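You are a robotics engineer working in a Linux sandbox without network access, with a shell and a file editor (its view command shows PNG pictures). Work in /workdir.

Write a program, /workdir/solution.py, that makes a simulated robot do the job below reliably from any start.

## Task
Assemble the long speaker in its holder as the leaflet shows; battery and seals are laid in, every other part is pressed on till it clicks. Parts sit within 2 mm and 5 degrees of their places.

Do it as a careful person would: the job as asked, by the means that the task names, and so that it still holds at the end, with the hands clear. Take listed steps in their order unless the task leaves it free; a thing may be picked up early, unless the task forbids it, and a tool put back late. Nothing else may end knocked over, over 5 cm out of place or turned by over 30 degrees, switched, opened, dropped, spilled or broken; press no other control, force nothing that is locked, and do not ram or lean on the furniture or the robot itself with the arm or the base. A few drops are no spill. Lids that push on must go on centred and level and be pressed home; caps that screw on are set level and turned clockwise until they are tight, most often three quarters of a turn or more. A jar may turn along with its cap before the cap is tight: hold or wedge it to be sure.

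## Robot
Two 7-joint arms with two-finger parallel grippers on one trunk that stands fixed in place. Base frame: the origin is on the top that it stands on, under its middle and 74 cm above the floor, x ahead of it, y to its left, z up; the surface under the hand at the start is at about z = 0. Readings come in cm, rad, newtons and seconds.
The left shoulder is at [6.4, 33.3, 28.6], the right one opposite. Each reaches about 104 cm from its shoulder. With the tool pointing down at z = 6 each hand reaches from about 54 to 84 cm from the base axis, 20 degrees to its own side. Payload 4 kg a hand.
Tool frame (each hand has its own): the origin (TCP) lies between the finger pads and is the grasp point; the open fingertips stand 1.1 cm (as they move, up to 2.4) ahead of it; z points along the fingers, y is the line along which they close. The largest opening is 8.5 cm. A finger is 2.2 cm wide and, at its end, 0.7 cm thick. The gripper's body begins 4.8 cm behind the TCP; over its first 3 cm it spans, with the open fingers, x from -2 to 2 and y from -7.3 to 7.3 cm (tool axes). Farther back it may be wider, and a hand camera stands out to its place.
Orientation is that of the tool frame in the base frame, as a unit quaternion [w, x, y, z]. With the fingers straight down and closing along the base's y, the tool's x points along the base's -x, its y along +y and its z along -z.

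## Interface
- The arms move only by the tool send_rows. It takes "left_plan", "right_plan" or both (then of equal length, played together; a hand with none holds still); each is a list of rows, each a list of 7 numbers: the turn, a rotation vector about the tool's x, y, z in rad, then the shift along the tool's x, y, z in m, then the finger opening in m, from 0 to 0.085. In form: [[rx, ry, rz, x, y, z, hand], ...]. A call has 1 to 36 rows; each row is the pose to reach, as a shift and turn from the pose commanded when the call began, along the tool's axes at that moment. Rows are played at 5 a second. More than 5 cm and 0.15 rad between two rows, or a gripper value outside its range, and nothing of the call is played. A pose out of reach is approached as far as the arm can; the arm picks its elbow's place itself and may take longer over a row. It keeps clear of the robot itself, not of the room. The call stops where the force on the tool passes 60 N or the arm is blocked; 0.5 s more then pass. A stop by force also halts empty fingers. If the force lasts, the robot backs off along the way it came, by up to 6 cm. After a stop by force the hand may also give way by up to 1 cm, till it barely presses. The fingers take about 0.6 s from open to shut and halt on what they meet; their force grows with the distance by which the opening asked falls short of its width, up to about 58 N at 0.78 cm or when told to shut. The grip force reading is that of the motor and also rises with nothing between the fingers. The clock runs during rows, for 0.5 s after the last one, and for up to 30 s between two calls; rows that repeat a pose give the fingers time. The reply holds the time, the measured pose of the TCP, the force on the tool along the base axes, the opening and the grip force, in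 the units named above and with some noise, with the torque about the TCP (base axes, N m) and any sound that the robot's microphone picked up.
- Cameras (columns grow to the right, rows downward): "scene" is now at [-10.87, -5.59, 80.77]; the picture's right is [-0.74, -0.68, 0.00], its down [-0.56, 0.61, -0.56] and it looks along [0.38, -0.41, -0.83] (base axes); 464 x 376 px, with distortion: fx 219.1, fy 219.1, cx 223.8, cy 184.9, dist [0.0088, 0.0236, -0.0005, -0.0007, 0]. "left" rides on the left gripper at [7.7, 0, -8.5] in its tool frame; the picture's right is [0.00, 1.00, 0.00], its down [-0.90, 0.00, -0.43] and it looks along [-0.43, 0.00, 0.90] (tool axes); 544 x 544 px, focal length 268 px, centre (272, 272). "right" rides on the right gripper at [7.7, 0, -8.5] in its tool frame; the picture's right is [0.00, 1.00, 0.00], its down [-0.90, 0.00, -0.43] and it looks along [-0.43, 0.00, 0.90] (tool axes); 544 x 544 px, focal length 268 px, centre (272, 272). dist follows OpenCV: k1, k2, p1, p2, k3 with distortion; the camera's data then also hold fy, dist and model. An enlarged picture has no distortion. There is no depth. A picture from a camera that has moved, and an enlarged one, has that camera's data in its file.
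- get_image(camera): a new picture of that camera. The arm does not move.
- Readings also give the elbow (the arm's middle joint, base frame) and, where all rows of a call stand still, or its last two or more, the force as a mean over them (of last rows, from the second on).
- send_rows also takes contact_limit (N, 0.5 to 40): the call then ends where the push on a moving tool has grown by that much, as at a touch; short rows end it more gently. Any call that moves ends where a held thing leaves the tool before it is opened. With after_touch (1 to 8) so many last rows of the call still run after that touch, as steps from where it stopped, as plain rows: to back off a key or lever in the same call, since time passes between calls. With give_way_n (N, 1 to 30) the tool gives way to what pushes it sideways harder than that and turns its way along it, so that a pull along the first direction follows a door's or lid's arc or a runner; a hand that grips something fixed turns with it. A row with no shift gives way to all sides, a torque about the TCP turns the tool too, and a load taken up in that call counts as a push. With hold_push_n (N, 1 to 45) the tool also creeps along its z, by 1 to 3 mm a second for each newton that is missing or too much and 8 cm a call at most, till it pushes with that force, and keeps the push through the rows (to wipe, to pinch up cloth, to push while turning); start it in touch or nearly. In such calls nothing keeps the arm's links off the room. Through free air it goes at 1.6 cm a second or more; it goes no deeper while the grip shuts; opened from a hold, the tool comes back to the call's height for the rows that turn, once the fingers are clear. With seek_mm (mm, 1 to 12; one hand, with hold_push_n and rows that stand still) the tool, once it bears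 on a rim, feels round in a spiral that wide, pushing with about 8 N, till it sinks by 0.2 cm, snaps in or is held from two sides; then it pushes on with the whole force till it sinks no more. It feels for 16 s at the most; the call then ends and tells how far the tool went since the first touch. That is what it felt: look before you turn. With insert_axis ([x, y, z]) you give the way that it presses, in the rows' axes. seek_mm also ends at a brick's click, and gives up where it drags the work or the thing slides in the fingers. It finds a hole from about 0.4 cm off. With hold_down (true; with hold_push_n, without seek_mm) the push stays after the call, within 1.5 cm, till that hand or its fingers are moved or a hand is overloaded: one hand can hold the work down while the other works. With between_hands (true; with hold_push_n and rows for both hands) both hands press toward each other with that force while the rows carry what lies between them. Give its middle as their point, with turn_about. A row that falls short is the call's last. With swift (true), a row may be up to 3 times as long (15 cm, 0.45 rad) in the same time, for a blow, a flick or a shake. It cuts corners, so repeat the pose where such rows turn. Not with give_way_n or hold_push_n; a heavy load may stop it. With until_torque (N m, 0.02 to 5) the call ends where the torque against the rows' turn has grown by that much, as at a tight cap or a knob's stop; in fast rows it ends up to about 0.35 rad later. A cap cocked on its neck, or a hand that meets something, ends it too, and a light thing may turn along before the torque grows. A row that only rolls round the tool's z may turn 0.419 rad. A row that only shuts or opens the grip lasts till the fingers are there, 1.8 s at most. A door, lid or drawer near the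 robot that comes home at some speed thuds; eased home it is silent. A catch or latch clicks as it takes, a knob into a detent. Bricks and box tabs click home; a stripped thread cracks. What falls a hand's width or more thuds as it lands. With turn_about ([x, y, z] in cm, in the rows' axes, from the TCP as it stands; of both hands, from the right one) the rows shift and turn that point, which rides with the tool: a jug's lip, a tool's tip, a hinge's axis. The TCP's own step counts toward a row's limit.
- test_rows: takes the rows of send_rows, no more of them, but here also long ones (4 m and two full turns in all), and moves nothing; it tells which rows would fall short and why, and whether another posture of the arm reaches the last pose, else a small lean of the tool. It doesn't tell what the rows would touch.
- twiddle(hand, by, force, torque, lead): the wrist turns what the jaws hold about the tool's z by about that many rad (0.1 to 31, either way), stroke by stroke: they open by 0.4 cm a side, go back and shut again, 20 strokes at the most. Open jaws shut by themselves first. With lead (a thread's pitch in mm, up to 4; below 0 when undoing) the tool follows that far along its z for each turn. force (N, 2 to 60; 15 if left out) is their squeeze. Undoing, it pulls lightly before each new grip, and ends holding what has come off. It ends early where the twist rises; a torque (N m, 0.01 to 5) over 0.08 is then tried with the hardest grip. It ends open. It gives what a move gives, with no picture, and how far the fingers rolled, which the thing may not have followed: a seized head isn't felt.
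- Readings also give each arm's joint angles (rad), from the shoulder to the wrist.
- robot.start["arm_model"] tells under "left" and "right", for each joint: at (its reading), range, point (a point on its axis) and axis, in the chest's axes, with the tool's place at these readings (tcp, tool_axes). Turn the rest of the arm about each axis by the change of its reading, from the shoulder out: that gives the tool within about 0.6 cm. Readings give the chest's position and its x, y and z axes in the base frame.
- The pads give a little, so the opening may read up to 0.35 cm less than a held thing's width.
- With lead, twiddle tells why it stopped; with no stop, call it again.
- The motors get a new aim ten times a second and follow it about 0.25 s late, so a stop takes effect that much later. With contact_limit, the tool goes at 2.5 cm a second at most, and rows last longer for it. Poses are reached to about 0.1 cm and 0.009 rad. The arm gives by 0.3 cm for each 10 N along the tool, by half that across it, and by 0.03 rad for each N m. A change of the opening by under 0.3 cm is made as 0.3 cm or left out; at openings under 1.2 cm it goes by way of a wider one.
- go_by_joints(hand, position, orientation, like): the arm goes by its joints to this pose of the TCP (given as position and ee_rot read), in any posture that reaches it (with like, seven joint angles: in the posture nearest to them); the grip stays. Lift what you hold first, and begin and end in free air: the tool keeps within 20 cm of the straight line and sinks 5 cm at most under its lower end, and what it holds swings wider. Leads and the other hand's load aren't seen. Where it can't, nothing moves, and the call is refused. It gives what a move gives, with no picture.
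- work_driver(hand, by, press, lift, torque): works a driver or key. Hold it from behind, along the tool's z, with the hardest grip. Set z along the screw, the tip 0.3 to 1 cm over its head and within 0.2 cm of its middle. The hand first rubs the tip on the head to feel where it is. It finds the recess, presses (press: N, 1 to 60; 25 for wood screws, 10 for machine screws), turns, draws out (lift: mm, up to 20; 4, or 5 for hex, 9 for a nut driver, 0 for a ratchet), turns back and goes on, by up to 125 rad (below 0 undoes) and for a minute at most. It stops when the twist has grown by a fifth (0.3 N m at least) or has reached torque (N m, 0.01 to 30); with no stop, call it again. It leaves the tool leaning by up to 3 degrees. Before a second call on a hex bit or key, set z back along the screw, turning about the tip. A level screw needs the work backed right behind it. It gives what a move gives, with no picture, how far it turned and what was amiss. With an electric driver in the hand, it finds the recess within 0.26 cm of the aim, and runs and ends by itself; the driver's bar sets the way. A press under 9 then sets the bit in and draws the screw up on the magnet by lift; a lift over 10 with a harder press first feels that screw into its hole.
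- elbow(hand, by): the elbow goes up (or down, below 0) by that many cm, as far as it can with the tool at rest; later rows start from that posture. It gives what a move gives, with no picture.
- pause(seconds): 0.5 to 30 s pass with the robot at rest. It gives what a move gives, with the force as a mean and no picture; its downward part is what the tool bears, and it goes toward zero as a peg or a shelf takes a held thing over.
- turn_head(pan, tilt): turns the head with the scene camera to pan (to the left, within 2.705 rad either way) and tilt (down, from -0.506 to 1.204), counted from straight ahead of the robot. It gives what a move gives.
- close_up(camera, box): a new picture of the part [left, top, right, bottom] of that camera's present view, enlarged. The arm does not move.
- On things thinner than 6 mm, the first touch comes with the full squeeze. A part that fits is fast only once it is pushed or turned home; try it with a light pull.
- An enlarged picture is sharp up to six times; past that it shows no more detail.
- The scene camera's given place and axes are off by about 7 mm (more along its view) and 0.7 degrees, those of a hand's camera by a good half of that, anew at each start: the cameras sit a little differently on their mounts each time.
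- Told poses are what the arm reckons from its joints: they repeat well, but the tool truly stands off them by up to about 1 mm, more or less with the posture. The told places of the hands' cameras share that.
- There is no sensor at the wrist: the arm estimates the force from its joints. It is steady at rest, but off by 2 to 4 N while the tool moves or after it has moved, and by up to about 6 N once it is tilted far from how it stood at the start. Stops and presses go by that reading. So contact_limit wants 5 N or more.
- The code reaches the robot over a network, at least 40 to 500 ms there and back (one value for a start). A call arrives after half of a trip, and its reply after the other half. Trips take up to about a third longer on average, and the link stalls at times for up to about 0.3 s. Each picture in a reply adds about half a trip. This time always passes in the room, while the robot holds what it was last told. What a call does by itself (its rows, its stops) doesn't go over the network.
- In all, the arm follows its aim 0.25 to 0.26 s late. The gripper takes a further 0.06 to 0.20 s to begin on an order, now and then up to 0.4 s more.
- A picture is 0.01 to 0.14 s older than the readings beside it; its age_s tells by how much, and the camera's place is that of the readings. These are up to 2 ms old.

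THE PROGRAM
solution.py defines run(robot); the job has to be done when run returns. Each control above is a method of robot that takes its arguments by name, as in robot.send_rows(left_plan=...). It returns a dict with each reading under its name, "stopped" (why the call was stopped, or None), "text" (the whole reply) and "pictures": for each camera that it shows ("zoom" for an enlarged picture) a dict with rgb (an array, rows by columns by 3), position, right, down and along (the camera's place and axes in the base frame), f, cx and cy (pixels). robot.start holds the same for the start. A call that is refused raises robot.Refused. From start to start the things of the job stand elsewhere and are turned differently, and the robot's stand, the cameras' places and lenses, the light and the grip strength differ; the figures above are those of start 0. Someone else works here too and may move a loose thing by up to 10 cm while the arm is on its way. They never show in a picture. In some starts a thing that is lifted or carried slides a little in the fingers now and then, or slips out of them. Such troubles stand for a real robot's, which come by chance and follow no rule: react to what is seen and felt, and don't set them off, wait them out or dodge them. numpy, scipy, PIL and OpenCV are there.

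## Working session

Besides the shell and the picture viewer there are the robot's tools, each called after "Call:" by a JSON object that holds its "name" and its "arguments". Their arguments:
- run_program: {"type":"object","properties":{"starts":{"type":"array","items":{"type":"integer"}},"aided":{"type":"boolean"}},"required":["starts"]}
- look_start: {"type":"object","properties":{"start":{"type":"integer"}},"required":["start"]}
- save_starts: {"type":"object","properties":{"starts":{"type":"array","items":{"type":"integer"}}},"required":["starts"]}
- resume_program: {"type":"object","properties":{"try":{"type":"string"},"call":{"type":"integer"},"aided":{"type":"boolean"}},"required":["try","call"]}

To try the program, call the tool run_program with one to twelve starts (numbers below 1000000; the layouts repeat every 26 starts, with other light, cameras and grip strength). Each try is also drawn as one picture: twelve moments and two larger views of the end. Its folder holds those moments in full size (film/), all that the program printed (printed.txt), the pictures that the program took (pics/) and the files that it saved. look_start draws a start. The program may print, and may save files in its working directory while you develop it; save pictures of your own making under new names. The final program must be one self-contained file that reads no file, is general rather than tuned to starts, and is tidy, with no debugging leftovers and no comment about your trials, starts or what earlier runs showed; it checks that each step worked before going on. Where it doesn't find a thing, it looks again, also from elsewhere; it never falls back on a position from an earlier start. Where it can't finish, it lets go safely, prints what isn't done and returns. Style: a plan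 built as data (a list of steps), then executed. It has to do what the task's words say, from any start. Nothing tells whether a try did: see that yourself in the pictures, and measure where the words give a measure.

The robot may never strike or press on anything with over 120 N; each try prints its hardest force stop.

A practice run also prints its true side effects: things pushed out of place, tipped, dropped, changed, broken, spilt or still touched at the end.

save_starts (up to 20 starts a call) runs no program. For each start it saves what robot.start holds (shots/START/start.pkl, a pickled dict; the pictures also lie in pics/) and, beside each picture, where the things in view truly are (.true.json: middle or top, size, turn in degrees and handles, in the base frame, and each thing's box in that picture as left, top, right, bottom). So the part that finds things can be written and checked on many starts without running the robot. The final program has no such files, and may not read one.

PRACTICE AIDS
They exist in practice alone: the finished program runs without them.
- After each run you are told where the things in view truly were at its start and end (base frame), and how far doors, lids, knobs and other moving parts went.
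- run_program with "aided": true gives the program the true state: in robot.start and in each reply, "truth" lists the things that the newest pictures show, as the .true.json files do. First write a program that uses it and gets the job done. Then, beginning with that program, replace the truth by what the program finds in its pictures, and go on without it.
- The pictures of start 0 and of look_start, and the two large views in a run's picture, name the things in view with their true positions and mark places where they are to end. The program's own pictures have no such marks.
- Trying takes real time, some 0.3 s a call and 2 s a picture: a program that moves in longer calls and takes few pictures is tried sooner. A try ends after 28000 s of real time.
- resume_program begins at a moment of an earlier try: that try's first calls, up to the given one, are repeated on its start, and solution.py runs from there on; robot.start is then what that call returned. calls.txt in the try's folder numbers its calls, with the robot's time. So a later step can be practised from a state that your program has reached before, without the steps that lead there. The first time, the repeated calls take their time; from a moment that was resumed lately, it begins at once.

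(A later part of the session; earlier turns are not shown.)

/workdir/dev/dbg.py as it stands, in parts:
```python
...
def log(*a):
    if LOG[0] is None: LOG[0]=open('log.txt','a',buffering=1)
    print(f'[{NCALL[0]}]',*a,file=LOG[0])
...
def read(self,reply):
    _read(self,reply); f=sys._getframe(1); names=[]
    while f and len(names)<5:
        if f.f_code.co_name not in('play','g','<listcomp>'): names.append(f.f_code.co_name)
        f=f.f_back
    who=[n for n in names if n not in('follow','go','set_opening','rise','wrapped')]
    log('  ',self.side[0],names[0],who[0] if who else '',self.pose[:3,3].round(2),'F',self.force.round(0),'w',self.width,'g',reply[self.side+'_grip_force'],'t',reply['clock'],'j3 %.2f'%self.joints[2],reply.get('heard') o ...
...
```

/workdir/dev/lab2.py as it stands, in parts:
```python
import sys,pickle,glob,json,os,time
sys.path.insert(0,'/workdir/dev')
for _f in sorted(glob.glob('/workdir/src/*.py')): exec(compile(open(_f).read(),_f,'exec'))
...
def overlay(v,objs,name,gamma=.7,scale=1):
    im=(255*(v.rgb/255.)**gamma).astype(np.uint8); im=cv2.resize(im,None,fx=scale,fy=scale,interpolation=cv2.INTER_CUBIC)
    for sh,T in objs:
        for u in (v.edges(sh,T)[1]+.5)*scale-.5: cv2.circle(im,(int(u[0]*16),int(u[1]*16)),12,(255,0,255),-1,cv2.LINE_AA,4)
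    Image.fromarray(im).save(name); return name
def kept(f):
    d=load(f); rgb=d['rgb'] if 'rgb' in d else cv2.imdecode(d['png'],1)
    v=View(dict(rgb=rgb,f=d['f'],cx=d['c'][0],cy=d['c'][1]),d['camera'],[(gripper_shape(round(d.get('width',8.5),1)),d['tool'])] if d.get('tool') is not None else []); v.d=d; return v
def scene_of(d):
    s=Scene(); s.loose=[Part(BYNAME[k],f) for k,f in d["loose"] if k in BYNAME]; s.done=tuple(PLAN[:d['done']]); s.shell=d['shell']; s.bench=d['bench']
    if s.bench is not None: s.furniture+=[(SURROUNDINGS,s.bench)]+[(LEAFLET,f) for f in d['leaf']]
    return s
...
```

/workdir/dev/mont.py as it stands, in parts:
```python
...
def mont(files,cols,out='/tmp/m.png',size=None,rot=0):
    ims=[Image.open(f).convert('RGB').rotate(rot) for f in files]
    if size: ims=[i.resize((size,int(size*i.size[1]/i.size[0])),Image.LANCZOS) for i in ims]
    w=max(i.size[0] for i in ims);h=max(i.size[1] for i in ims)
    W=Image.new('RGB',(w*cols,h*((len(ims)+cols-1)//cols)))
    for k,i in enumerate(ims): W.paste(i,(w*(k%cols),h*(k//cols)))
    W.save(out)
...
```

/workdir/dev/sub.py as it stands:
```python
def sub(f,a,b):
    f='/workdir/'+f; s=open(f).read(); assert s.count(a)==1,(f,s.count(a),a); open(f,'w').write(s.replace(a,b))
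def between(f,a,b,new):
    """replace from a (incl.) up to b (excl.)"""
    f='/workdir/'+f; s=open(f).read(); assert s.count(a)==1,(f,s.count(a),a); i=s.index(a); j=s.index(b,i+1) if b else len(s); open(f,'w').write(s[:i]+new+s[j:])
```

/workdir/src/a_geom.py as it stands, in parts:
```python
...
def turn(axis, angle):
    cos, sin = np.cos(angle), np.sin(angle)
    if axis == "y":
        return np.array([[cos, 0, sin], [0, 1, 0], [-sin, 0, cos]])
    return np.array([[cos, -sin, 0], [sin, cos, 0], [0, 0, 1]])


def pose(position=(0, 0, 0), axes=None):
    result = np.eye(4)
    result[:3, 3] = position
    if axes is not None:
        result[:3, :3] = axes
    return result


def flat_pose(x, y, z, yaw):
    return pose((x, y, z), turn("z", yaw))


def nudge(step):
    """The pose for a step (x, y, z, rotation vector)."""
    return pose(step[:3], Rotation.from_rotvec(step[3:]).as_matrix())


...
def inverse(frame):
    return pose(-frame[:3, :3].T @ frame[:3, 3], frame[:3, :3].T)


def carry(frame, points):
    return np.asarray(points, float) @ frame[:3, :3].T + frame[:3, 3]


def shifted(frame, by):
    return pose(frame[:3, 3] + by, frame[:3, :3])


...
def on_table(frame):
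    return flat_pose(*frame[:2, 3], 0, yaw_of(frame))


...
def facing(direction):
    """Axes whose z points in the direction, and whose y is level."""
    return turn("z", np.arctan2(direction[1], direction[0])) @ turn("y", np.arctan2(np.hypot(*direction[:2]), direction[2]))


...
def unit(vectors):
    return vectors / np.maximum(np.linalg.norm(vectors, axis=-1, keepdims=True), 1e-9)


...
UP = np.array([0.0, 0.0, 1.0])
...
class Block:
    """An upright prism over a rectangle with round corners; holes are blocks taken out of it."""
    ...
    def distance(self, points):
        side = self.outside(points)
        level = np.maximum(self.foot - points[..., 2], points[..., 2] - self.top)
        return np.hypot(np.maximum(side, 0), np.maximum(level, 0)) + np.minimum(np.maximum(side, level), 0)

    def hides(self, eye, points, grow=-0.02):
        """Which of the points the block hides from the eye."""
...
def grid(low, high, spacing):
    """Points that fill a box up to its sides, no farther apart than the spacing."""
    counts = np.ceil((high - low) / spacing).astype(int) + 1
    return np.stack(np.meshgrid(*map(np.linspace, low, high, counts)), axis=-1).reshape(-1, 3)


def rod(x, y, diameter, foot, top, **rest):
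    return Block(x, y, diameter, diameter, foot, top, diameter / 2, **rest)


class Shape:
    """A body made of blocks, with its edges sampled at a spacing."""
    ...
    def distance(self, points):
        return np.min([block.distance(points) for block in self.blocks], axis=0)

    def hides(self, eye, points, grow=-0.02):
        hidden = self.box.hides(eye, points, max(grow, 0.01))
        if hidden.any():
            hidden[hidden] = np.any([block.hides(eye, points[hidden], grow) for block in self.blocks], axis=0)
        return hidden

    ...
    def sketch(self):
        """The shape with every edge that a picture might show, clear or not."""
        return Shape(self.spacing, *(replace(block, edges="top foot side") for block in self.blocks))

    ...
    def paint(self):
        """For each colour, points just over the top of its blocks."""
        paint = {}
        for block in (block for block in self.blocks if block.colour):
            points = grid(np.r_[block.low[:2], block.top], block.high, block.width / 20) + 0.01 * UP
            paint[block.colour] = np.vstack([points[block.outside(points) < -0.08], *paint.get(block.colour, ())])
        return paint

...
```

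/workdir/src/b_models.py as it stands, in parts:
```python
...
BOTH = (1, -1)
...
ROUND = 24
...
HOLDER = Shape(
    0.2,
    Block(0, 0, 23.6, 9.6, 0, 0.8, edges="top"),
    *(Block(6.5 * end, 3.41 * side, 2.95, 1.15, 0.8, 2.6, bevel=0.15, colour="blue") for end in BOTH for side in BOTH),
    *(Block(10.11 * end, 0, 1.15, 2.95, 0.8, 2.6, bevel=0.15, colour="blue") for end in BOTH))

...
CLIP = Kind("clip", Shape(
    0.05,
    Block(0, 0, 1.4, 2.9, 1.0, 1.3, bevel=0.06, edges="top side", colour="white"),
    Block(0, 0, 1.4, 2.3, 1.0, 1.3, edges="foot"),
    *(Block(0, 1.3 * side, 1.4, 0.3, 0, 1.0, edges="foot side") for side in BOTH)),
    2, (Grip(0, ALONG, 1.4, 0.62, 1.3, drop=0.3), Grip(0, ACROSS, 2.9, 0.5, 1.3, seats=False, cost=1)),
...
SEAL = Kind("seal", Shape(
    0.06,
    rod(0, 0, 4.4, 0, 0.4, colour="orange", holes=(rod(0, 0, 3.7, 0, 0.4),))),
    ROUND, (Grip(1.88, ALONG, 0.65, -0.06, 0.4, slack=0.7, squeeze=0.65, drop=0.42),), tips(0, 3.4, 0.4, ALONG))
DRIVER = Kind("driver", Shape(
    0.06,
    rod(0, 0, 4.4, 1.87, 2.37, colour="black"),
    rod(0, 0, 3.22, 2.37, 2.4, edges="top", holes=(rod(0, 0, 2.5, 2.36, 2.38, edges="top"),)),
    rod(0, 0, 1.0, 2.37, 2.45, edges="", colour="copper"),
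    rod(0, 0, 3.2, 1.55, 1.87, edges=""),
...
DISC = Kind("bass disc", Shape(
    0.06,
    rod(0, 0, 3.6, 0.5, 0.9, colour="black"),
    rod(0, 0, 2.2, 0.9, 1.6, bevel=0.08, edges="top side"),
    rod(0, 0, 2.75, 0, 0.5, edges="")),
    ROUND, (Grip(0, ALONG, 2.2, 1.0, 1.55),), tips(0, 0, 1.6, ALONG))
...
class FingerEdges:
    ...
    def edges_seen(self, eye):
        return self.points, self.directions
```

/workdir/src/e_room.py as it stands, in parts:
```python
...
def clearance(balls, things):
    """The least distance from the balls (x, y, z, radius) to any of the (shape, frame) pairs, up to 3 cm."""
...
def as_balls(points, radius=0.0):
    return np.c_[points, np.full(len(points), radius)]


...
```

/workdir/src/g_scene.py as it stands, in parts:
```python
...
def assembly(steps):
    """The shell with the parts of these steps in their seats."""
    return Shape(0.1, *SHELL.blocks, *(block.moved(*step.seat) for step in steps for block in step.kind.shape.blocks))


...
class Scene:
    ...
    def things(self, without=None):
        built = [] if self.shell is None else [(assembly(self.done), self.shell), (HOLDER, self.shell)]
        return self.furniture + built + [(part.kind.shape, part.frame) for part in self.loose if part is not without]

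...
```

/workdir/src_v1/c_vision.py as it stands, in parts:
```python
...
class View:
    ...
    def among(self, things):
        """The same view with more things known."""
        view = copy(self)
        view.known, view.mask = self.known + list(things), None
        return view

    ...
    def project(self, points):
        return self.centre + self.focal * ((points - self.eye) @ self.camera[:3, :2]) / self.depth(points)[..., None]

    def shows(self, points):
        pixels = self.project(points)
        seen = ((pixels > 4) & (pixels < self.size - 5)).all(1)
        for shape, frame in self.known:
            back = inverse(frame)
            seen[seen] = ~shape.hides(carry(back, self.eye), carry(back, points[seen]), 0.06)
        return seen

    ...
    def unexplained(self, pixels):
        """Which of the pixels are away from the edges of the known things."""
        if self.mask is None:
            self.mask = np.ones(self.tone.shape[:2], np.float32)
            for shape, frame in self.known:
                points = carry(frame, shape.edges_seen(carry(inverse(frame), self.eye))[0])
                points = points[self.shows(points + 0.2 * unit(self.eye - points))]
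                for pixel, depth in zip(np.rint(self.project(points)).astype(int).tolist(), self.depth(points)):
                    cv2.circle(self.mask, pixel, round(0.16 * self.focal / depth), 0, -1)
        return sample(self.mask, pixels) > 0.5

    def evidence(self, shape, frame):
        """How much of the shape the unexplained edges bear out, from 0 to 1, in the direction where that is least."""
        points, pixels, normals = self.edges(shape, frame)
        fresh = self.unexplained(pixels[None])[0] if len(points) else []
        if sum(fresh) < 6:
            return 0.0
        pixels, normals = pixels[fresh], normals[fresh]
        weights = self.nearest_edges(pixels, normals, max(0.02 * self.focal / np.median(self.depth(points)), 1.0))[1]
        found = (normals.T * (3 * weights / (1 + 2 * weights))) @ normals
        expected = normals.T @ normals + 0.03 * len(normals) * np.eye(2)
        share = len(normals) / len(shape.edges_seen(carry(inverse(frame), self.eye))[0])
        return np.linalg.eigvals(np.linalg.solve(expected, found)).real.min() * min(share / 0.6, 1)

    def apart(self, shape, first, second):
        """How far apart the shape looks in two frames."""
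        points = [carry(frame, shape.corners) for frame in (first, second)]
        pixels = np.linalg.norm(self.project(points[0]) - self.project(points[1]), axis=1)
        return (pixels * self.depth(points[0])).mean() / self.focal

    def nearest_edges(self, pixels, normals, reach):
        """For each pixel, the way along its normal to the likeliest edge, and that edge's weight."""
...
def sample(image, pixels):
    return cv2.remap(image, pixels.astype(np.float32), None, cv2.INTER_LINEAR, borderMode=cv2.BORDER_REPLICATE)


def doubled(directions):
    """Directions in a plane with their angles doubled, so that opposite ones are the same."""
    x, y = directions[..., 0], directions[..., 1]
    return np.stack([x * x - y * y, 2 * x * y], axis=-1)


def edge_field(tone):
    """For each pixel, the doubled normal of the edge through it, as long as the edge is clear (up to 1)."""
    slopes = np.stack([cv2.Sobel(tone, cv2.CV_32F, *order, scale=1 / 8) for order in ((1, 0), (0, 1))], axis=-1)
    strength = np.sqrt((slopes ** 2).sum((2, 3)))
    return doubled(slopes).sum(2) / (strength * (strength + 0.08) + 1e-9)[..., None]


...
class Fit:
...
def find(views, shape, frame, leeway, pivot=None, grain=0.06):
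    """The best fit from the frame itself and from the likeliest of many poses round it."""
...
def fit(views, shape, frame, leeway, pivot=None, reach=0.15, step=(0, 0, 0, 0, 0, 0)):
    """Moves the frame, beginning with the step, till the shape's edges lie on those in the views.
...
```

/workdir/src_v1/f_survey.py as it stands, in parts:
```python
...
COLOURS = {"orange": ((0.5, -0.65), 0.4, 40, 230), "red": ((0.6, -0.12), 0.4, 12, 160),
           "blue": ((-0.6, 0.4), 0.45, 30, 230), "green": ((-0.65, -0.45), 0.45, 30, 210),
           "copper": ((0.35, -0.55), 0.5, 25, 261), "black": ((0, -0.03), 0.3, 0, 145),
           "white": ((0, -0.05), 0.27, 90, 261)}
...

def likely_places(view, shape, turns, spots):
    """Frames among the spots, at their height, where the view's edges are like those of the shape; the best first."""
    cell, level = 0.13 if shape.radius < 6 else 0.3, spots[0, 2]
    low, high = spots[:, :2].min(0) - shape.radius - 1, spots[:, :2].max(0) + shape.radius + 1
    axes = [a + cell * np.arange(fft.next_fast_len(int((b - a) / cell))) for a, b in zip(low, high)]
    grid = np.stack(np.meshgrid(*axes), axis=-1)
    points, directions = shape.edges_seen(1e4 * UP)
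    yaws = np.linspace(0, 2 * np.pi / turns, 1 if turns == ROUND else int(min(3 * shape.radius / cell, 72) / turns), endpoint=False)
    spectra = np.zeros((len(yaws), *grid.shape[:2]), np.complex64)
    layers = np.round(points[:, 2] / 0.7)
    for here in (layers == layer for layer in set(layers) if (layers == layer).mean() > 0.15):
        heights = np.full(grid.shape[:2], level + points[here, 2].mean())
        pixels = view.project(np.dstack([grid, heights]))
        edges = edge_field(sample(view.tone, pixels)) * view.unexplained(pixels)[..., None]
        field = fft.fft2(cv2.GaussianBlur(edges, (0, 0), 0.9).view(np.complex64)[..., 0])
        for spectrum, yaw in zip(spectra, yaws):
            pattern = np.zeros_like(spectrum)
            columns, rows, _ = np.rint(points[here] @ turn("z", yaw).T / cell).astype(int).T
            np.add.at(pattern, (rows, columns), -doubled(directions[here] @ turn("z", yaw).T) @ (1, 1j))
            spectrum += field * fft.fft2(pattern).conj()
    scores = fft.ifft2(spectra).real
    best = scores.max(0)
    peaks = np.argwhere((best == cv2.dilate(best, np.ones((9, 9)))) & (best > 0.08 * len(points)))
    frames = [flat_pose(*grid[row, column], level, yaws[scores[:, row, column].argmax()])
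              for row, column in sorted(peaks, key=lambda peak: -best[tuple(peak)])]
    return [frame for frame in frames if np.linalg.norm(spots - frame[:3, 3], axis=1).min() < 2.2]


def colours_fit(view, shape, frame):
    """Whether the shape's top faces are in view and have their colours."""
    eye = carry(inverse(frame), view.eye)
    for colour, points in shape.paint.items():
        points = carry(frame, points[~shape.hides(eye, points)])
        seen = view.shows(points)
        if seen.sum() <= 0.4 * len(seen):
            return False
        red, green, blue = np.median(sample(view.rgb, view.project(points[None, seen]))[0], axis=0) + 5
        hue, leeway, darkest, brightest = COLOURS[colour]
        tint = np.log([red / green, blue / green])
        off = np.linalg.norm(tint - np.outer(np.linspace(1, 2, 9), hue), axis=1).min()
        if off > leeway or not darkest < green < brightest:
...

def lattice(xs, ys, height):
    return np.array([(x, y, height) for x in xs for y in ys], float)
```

View /tmp/m.png

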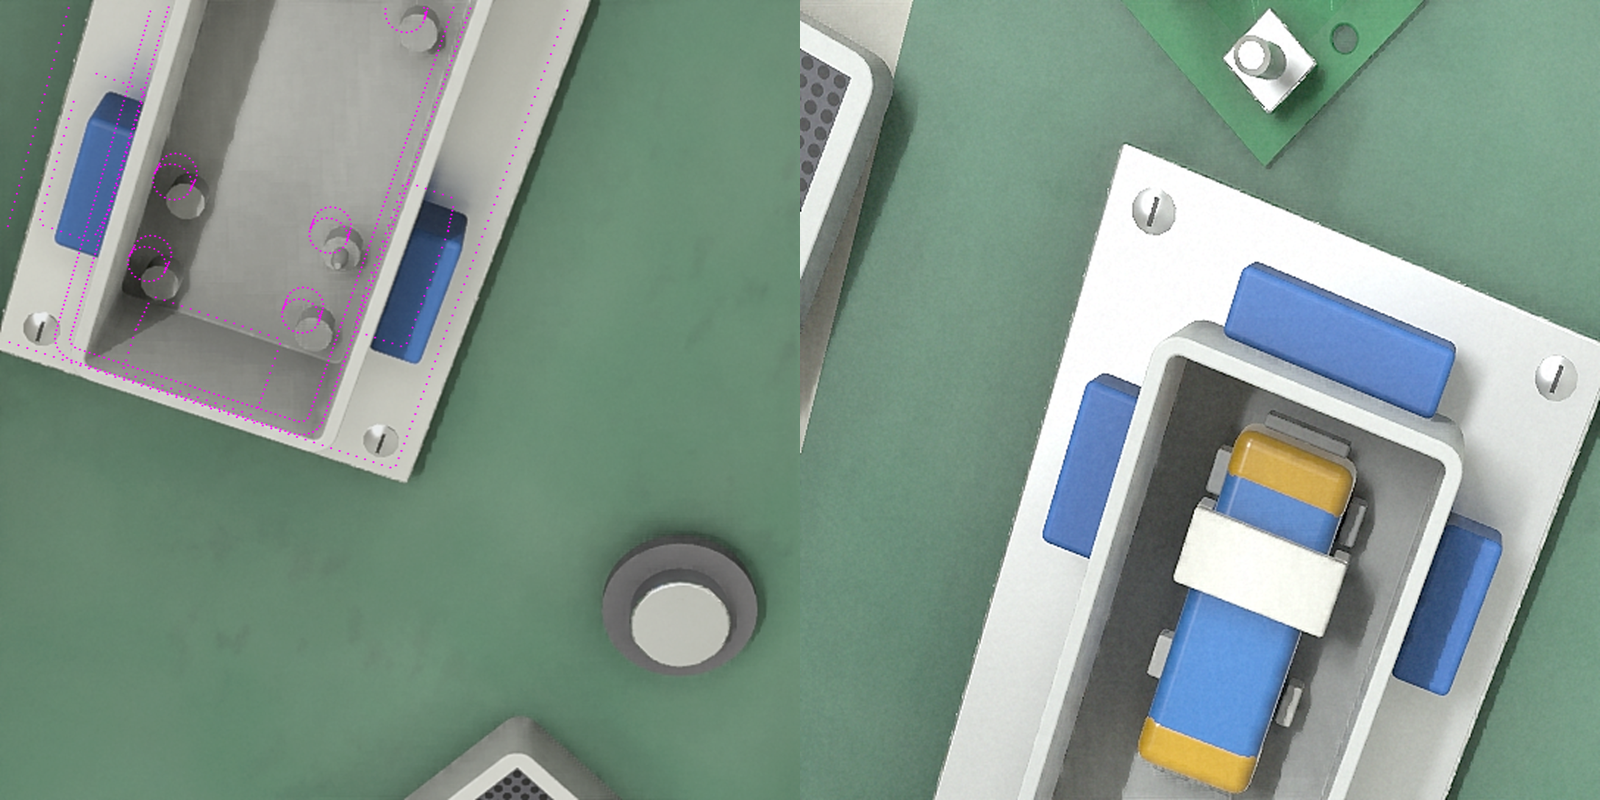

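```bash
cd /workdir && cat > /tmp/e.py <<'E'
import sys; sys.path.insert(0,'/workdir/dev')
from sub import *
sub('src/b_models.py','''    *(Block(10.11 * end, 0, 1.15, 2.95, 0.8, 2.6, bevel=0.15, colour="blue") for end in BOTH))''','''    *(Block(10.11 * end, 0, 1.15, 2.95, 0.8, 2.6, bevel=0.15, colour="blue") for end in BOTH),
    *(rod(11 * end, 4 * side, size, 0.8, 0.85, edges="") for size in (0.25, 0.75) for end in BOTH for side in BOTH))''')
sub('src/c_vision.py','''points = carry(frame, shape.edges_seen(carry(inverse(frame), self.eye))[0])
                points = points[self.shows''','''points = carry(frame, shape.sketch.edges_seen(carry(inverse(frame), self.eye))[0])
                points = points[self.shows''')
between('src/c_vision.py','    def evidence(self, shape, frame):','    def apart(self','''    def support(self, shape, frame):
        """The normals of the shape's unexplained edge points, how well each is borne out, and their share of all."""
        points, pixels, normals = self.edges(shape, frame)
        fresh = self.unexplained(pixels[None])[0] if len(points) else []
        if sum(fresh) < 6:
            return np.zeros((0, 2)), np.zeros(0), 0.0
        weights = self.nearest_edges(pixels[fresh], normals[fresh], max(0.02 * self.focal / np.median(self.depth(points)), 1))[1]
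        return normals[fresh], 3 * weights / (1 + 2 * weights), sum(fresh) / len(shape.edges_seen(carry(inverse(frame), self.eye))[0])

    def evidence(self, shape, frame):
        """How much of the shape the unexplained edges bear out, from 0 to 1, in the direction where that is least."""
        normals, weights, share = self.support(shape, frame)
        expected = normals.T @ normals + 0.03 * max(len(normals), 1) * np.eye(2)
        return np.linalg.eigvals(np.linalg.solve(expected, (normals.T * weights) @ normals)).real.min() * min(share / 0.6, 1)

    def spot_behind(self, pixel):
        """Where the line of sight through a pixel meets the table or a known thing."""
        ray = self.camera[:3, :3] @ np.r_[(pixel - self.centre) / self.focal, 1]
        points = np.linspace(self.eye, self.eye + ray * self.eye[2] / max(-ray[2], 0.2), 200)[10:]
        inside = np.any([shape.distance(carry(inverse(frame), points)) < 0.2 for shape, frame in self.known], axis=0)
        return points[inside.argmax() if inside.any() else -1]

''')
between('src/f_survey.py','def likely_places(view','def lattice(xs','''def likely_places(view, shape, turns, spots):
    """Frames on the table among the spots where the view's edges are like those of the shape; the best first."""
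    cell = 0.13 if shape.radius < 6 else 0.3
    low, high = spots[:, :2].min(0) - shape.radius - 1, spots[:, :2].max(0) + shape.radius + 1
    axes = [a + cell * np.arange(fft.next_fast_len(int((b - a) / cell))) for a, b in zip(low, high)]
    cells = np.stack(np.meshgrid(*axes), axis=-1)
    points, directions = shape.edges_seen(1e4 * UP)
    yaws = np.linspace(0, 2 * np.pi / turns, 1 if turns == ROUND else int(min(3 * shape.radius / cell, 72) / turns), endpoint=False)
    spectra = np.zeros((len(yaws), *cells.shape[:2]), np.complex64)
    layers = np.round(points[:, 2] / 0.7)
    for here in (layers == layer for layer in set(layers) if (layers == layer).mean() > 0.15):
        field = edge_spectrum(view, np.dstack([cells, np.full(cells.shape[:2], points[here, 2].mean())]))
        for spectrum, yaw in zip(spectra, yaws):
            back = turn("z", -yaw)
            spectrum += field * pattern_spectrum(points[here] @ back / cell, directions[here] @ back, field.shape)
    scores = fft.ifft2(spectra).real
    best = scores.max(0)
    peaks = np.argwhere((best == cv2.dilate(best, np.ones((9, 9)))) & (best > 0.08 * len(points)))
    frames = [flat_pose(*cells[row, column], 0, yaws[scores[:, row, column].argmax()])
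              for row, column in sorted(peaks, key=lambda peak: -best[tuple(peak)])]
    return [frame for frame in frames if np.linalg.norm(spots - frame[:3, 3], axis=1).min() < 2.2]


def edge_spectrum(view, points):
    """The spectrum of the unexplained edges that the view shows on a flat grid of points."""
    pixels = view.project(points)
    edges = edge_field(sample(view.tone, pixels)) * view.unexplained(pixels)[..., None]
    return fft.fft2(cv2.GaussianBlur(edges, (0, 0), 0.9).view(np.complex64)[..., 0])


def pattern_spectrum(points, directions, size):
    """What to multiply an edge spectrum by, to match it with edges at these points of its grid."""
    pattern = np.zeros(size, np.complex64)
    columns, rows, _ = np.rint(points).astype(int).T
    np.add.at(pattern, (rows, columns), -doubled(directions) @ (1, 1j))
    return fft.fft2(pattern).conj()


def colours_fit(view, shape, frame):
    """Whether the shape's top faces are in view and have their colours, glare aside."""
    eye = carry(inverse(frame), view.eye)
    for colour, points in shape.paint.items():
        points = carry(frame, points[~shape.hides(eye, points)])
        seen = view.shows(points)
        if seen.sum() <= 0.4 * len(seen):
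            return False
        red, green, blue = sample(view.rgb, view.project(points[None, seen]))[0].T + 5.0
        hue, leeway, darkest, brightest = COLOURS[colour]
        off = np.linalg.norm(np.log([red / green, blue / green]).T[:, None] - np.outer(np.linspace(1, 2, 9), hue), axis=2)
        if np.mean((off.min(1) < leeway) & (darkest < green) & (green < brightest)) < 0.3:
            return False
    return True


def sightings(view, shape, turns, spots):
    """Fits of the shape to unknown things that the view shows upright on the table; the best borne out first."""
    likely = (frame for frame in likely_places(view, shape, turns, spots)
              if clearance(as_balls(carry(frame, [shape.high[2] * UP])), view.known) > 0.25 and colours_fit(view, shape, frame))
    frames = [fit([view], shape, frame, lying_leeway(turns), reach=0.3).frame for frame in islice(likely, 6)]
    return sorted((Fit(frame, view.evidence(shape, frame)) for frame in frames), key=lambda found: -found.match)


def locate(view, kind, frame):
    """Fits the kind to what lies upright near the frame, and tells how well the view bears that out."""
    frame = find([view], kind.shape, frame, lying_leeway(kind.turns)).frame
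    return Fit(frame, view.evidence(kind.shape, frame))


def recognise(view, kind, place):
    """The best fit of the kind to what lies upright on the table near the place."""
    fits = [locate(view, kind, seen.frame @ flat_pose(0, 0, 0, yaw))
            for seen in sightings(view, kind.shape, kind.turns, place[None] * (1, 1, 0))[:1]
            for yaw in ((0, np.pi) if kind.turns == 1 else (0,))]
    return max(fits, key=lambda found: found.match, default=Fit(pose(place), 0.0))


def lying_leeway(turns):
    """How far a thing on the table may be from where it seems to lie."""
    return 0.3, 0.3, 0.03, 0.003, 0.003, 0.08 * (turns != ROUND)


''')
open('/workdir/src/f_tumbled.py','w').write('''

# ---------------------------------------------------------------- finding a part that has fallen

PATCH, CELLS_PER_RADIUS = 80, 16


def odd_places(view):
    """Places where the view shows unexplained edges that run in more than one direction, each with a strength."""
    field = edge_field(view.tone)
    view.unexplained(np.zeros((1, 1, 2)))
    field *= cv2.erode(view.mask, np.ones((3, 3)))[..., None]
    field *= np.linalg.norm(field, axis=2, keepdims=True)
    amount, bias = (cv2.GaussianBlur(part, (0, 0), 9) for part in (np.linalg.norm(field, axis=2), field))
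    strength = amount - np.linalg.norm(bias, axis=2)
    peaks = np.argwhere((strength == cv2.dilate(strength, np.ones((21, 21)))) & (strength > 0.004))
    return [(view.spot_behind(peak[::-1]), strength[tuple(peak)]) for peak in peaks]


@cache
def aspects(kind):
    """How a kind looks from all sides: the axes of each view, the spectra of the edges in it, and their lengths."""
    shape, views = kind.shape, []
    for polar in np.linspace(0, np.pi, 19 if kind.turns == ROUND else 13):
        count = 1 if kind.turns == ROUND else max(4 * round(6 * np.sin(polar)) // kind.turns, 1)
        views += [turn("z", 2 * np.pi * k / count / kind.turns) @ turn("y", polar) for k in range(count)]
    spectra, lengths = [], []
    for axes in views:
        points, directions = shape.edges_seen(shape.middle + 30 * axes[:, 2])
        points, directions = (points - shape.middle) @ axes, directions @ axes
        points *= 30 / (30 - points[:, 2:]) * CELLS_PER_RADIUS / shape.radius
        spectra.append(pattern_spectrum(points, directions, (PATCH, PATCH)))
        lengths.append((directions[:, :2] ** 2).sum())
    return views, np.array(spectra), np.array(lengths)


def guesses(view, kind, place):
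    """Frames near the place, turned any way, in which the kind's edges are like those in the view; the best first."""
    shape, (views, spectra, lengths), scored = kind.shape, aspects(kind), []
    steps = (np.arange(PATCH) - PATCH / 2) * shape.radius / CELLS_PER_RADIUS
    cells = np.stack(np.meshgrid(steps, steps, [0]), axis=-1)[:, :, 0]
    view = view.among([])
    view.tone = cv2.GaussianBlur(view.tone, (0, 0), 0.3 * (steps[1] - steps[0]) * view.focal / view.depth(place))
    for roll in np.linspace(0, 2 * np.pi, 30, endpoint=False):
        plane = pose(place, facing(view.eye - place) @ turn("z", roll))
        scores = fft.ifft2(edge_spectrum(view, carry(plane, cells)) * spectra).real.reshape(len(views), -1)
        scored += [(score.max() / np.sqrt(length), plane, cells.reshape(-1, 3)[score.argmax()], axes)
                   for score, length, axes in zip(scores, lengths, views)]
    chosen = []
    for _, plane, middle, axes in sorted(scored, key=lambda entry: -entry[0]):
        frame = plane @ pose(middle, axes.T) @ pose(-shape.middle)
        if all(turn_between(kind, frame, other) > 0.4 for other in chosen):
            chosen.append(frame)
            yield frame


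def turn_between(kind, first, second):
    """The least angle by which the kind has to be turned to look in one frame as in the other."""
    axes = first[:3, :3].T @ second[:3, :3]
    trace = max(np.trace(axes @ turn("z", 2 * np.pi * k / kind.turns)) for k in range(kind.turns))
    return np.arccos(np.clip((trace - 1) / 2, -1, 1))


def rested(view, shape, frame):
    """The frame moved along the line of sight to the nearest place where the shape rests on something, if any."""
    sight = unit(carry(frame, shape.middle) - view.eye)
    skin, steps = carry(frame, shape.skin[::len(shape.skin) // 300 + 1]), np.arange(-2, 2, 0.06)
    near = [thing for thing in view.known[1:] if clearance(as_balls(skin), [thing]) < 2]
    room = np.array([min(points[:, 2].min(), clearance(as_balls(points), near) + 0.04)
                     for points in skin + steps[:, None, None] * sight])
    rests = steps[:-1][(room[:-1] > -0.03) & (room[1:] <= -0.03)]
    return shifted(frame, min(rests, key=abs, default=0) * sight)


def squared(kind, frame):
    """The frame turned about the part's middle so that those of its axes that are nearly level are quite so."""
    up, least = frame[2, :3], min(0.14, 0.25 / kind.shape.radius)
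    sizes = np.r_[[np.hypot(*up[:2])] * 2, abs(up[2])] if kind.turns == ROUND else np.abs(up)
    level, middle = frame[:3, :3] @ unit(up * (sizes > least)), carry(frame, kind.shape.middle)
    return pose(middle) @ nudge(np.r_[0, 0, 0, np.cross(level, UP)]) @ pose(-middle) @ frame


def refined(view, kind, frame):
    """Fits the kind to what lies near the frame, however it is turned, and sets it on what is under it."""
    shape = kind.shape
    for depth, swing in ((1.0, 0.12), (0.1, 0.04)):
        middle = carry(frame, shape.middle)
        leeway = 0.1, 0.1, depth, swing, swing, swing
        frame = find([view], shape, frame, leeway, pose(middle, facing(view.eye - middle)), max(0.02 * shape.radius, 0.05)).frame
        frame = rested(view, shape, squared(kind, frame))
    frame = fit([view], shape, frame, (0.1, 0.1, 0.02, 0, 0, 0.03), pose(carry(frame, shape.middle))).frame
    return Fit(frame, view.evidence(shape, frame))


def merit(view, kind, frame):
    """How much more speaks for the kind lying in this frame than against it."""
    weights = view.support(kind.shape, frame)[1]
    return (weights - 0.35).sum() * kind.shape.spacing


def identify(view, kind, place):
    """The best fit of the kind to what lies near the place, however it lies."""
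    fits = [refined(view, kind, frame) for frame in islice(guesses(view, kind, place), 6)]
    return max(fits, key=lambda found: merit(view, kind, found.frame))
''')
E
python /tmp/e.py; cat > dev/t24.py <<'E'
# any-orientation identify on kept zooms: (file, kind, true middle)
exec(open('/workdir/dev/lab2.py').read())
def aligned(v,s):
    sh=Shape(.15,*assembly(s.done).blocks,*HOLDER.blocks)
    f=find([v],sh,s.shell,(.25,.25,.02,0,0,.003),grain=.08)
    if f.match>.4: s.shell=on_table(f.frame)
    return f.match
cases=[('044_start38/034',CLIP,(28.9,-37.4,3.5)),('044_start38/051',CLIP,(28.9,-37.2,3.5)),('044_start38/062',CLIP,(28.9,-37.2,3.5)),('044_start37/036',CLIP,(29,-34,2.8)),
('044_start36/102',DISC,(24.5,-53.1,.8)),('044_start36/104',DISC,(24.6,-53.1,.8)),('044_start36/118',DISC,(29.7,-60,1.8)),('043_start32/004',CLIP,(19.8,-9.6,1.9)),('043_start32/010',CLIP,(19.7,-9.7,1.9)),
('042_start29/008',CLIP,(18.2,-25.9,.7)),('042_start29/011',CLIP,(13.4,-24.2,.7)),('044_start36/093',DRIVER,(15.9,-54.9,1.2)),('044_start36/071',SEAL,(48.1,-59.8,.2)),('044_start38/035',CLIP,(33,-50,1.2)),('044_start38/039',CLIP,(25,-29.2,1.2)),('044_start36/108',DISC,(32.8,-50.7,1.2))]
fs=[]
for n,k,mid in cases:
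    f=glob.glob(f'/workdir/runs/{n}_*.pkl')[0]; v=kept(f); s=scene_of(v.d['state']); s.loose=[p for p in s.loose if p.kind is not k or np.linalg.norm(p.frame[:2,3]-mid[:2])>2.5]
    t=time.time(); m=aligned(v,s); v=v.among(s.things()); t1=time.time()
    place=v.spot_behind(v.project(np.array(mid,float)+(.4,-.3,0)))
    fits=[refined(v,k,g) for g in islice(guesses(v,k,place),6)]; best=max(fits,key=lambda f:merit(v,k,f.frame))
    print(n,k.name,'al %.2f %.1fs'%(m,t1-t),'%.1fs'%(time.time()-t1),'mid',carry(best.frame,k.shape.middle).round(2),'up',best.frame[2,:3].round(2),' '.join('%.2f/%.1f/%d'%(f.match,merit(v,k,f.frame),np.degrees(turn_between(k,f.frame,best.frame))) for f in fits))
    fs.append(overlay(v,[(k.shape,best.frame)],f'/tmp/k{len(fs)}.png'))
os.system('python dev/mont.py 4 400 0 '+' '.join(fs))
E
python dev/t24.py
```

```text
044_start38/034 clip al 0.60 0.6s 4.8s mid [ 28.86 -37.51   3.78] up [ 0.97 -0.17  0.19] 0.68/5.2/0 0.17/0.6/63 0.03/1.8/137 0.12/2.3/127 0.50/3.8/10 0.08/-1.0/52
044_start38/051 clip al 0.50 0.4s 3.6s mid [ 30.58 -34.74   3.56] up [ 0.99  0.   -0.17] 0.24/2.0/45 0.07/2.7/0 0.11/0.4/60 0.00/0.0/127 0.05/0.4/109 0.16/1.3/170
044_start38/062 clip al 0.50 0.4s 1.8s mid [ 31.09 -39.42  10.09] up [0.35 0.   0.94] 0.05/0.5/0 0.04/-0.2/65 0.04/-0.2/81 0.00/0.0/22 0.00/0.0/96 0.02/-0.2/112
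044_start37/036 clip al 0.52 0.5s 4.6s mid [ 29.13 -34.24   2.39] up [ 0. -0.  1.] 0.71/6.0/0 0.71/6.1/0 0.49/6.0/168 0.51/5.1/179 0.71/6.1/0 0.61/5.6/14
044_start36/102 bass disc al 0.55 1.4s 3.7s mid [ 24.48 -53.09   0.87] up [-0.  0. -1.] 0.32/1.2/179 0.69/5.9/0 0.31/1.6/146 0.45/3.9/29 0.32/0.7/26 0.33/2.0/146
044_start36/104 bass disc al 0.52 1.5s 5.5s mid [ 25.15 -52.24  -0.33] up [ 0.47  0.67 -0.58] 0.36/1.2/18 0.32/1.0/157 0.34/1.2/165 0.37/1.2/31 0.39/1.5/0 0.24/-0.2/73
044_start36/118 bass disc al 0.57 1.4s 3.3s mid [ 29.57 -60.06   1.78] up [ 0.96  0.29 -0.  ] 0.41/2.8/23 0.35/1.4/50 0.41/2.9/27 0.68/10.6/0 0.34/1.2/51 0.53/4.1/172
043_start32/004 clip al 0.57 0.4s 5.3s mid [19.71 -9.63  1.87] up [ 1. -0. -0.] 0.63/8.4/0 0.63/8.4/0 0.34/1.7/91 0.52/5.6/81 0.50/4.8/17 0.44/2.8/75
043_start32/010 clip al 0.53 0.4s 4.7s mid [19.57 -9.39  2.07] up [-0.59 -0.   -0.81] 0.54/6.0/87 0.61/6.8/0 0.49/2.6/157 0.00/-0.1/32 0.46/4.5/7 0.53/6.3/54
042_start29/008 clip al 0.00 0.1s 4.0s mid [ 18.21 -25.86   0.7 ] up [ 1. -0. -0.] 0.40/5.3/33 0.53/6.2/0 0.45/2.0/58 0.26/-1.3/52 0.36/1.9/57 0.37/1.3/110
042_start29/011 clip al 0.00 0.1s 3.8s mid [ 13.43 -24.24   0.66] up [-0. -0.  1.] 0.69/8.6/0 0.36/2.4/77 0.35/4.6/35 0.35/2.7/158 0.18/0.5/72 0.23/0.8/90
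044_start36/093 driver al 0.00 0.2s 3.5s mid [ 15.87 -54.88   1.2 ] up [ 0. -0.  1.] 0.65/13.2/9 0.72/16.8/2 0.58/11.2/15 0.72/16.9/0 0.50/9.0/27 0.58/11.2/14
044_start36/071 seal al 0.00 0.2s 3.5s mid [ 48.13 -59.8    0.19] up [ 0. -0. -1.] 0.53/9.0/156 0.53/9.0/23 0.73/17.1/179 0.73/17.1/0 0.51/8.3/157 0.51/8.3/23
044_start38/035 clip al 0.71 0.4s 2.9s mid [ 33.44 -48.4   -1.51] up [ 0.   -0.45  0.9 ] 0.03/1.5/9 0.13/1.7/0 0.01/1.1/30 0.00/-0.2/34 0.00/0.0/55 -0.00/-0.3/88
044_start38/039 clip al 0.56 0.4s 3.8s mid [ 25.91 -33.56   2.82] up [-0.  0.  1.] 0.26/1.7/90 0.13/-0.0/91 0.56/3.4/0 0.16/-1.1/95 0.20/1.9/119 0.01/0.3/173
044_start36/108 bass disc al 0.49 1.4s 5.8s mid [ 29.29 -49.71   1.24] up [0.38 0.12 0.92] 0.19/0.6/27 0.30/0.2/170 0.21/0.6/0 0.08/0.0/120 0.04/0.3/85 0.26/0.6/151
```

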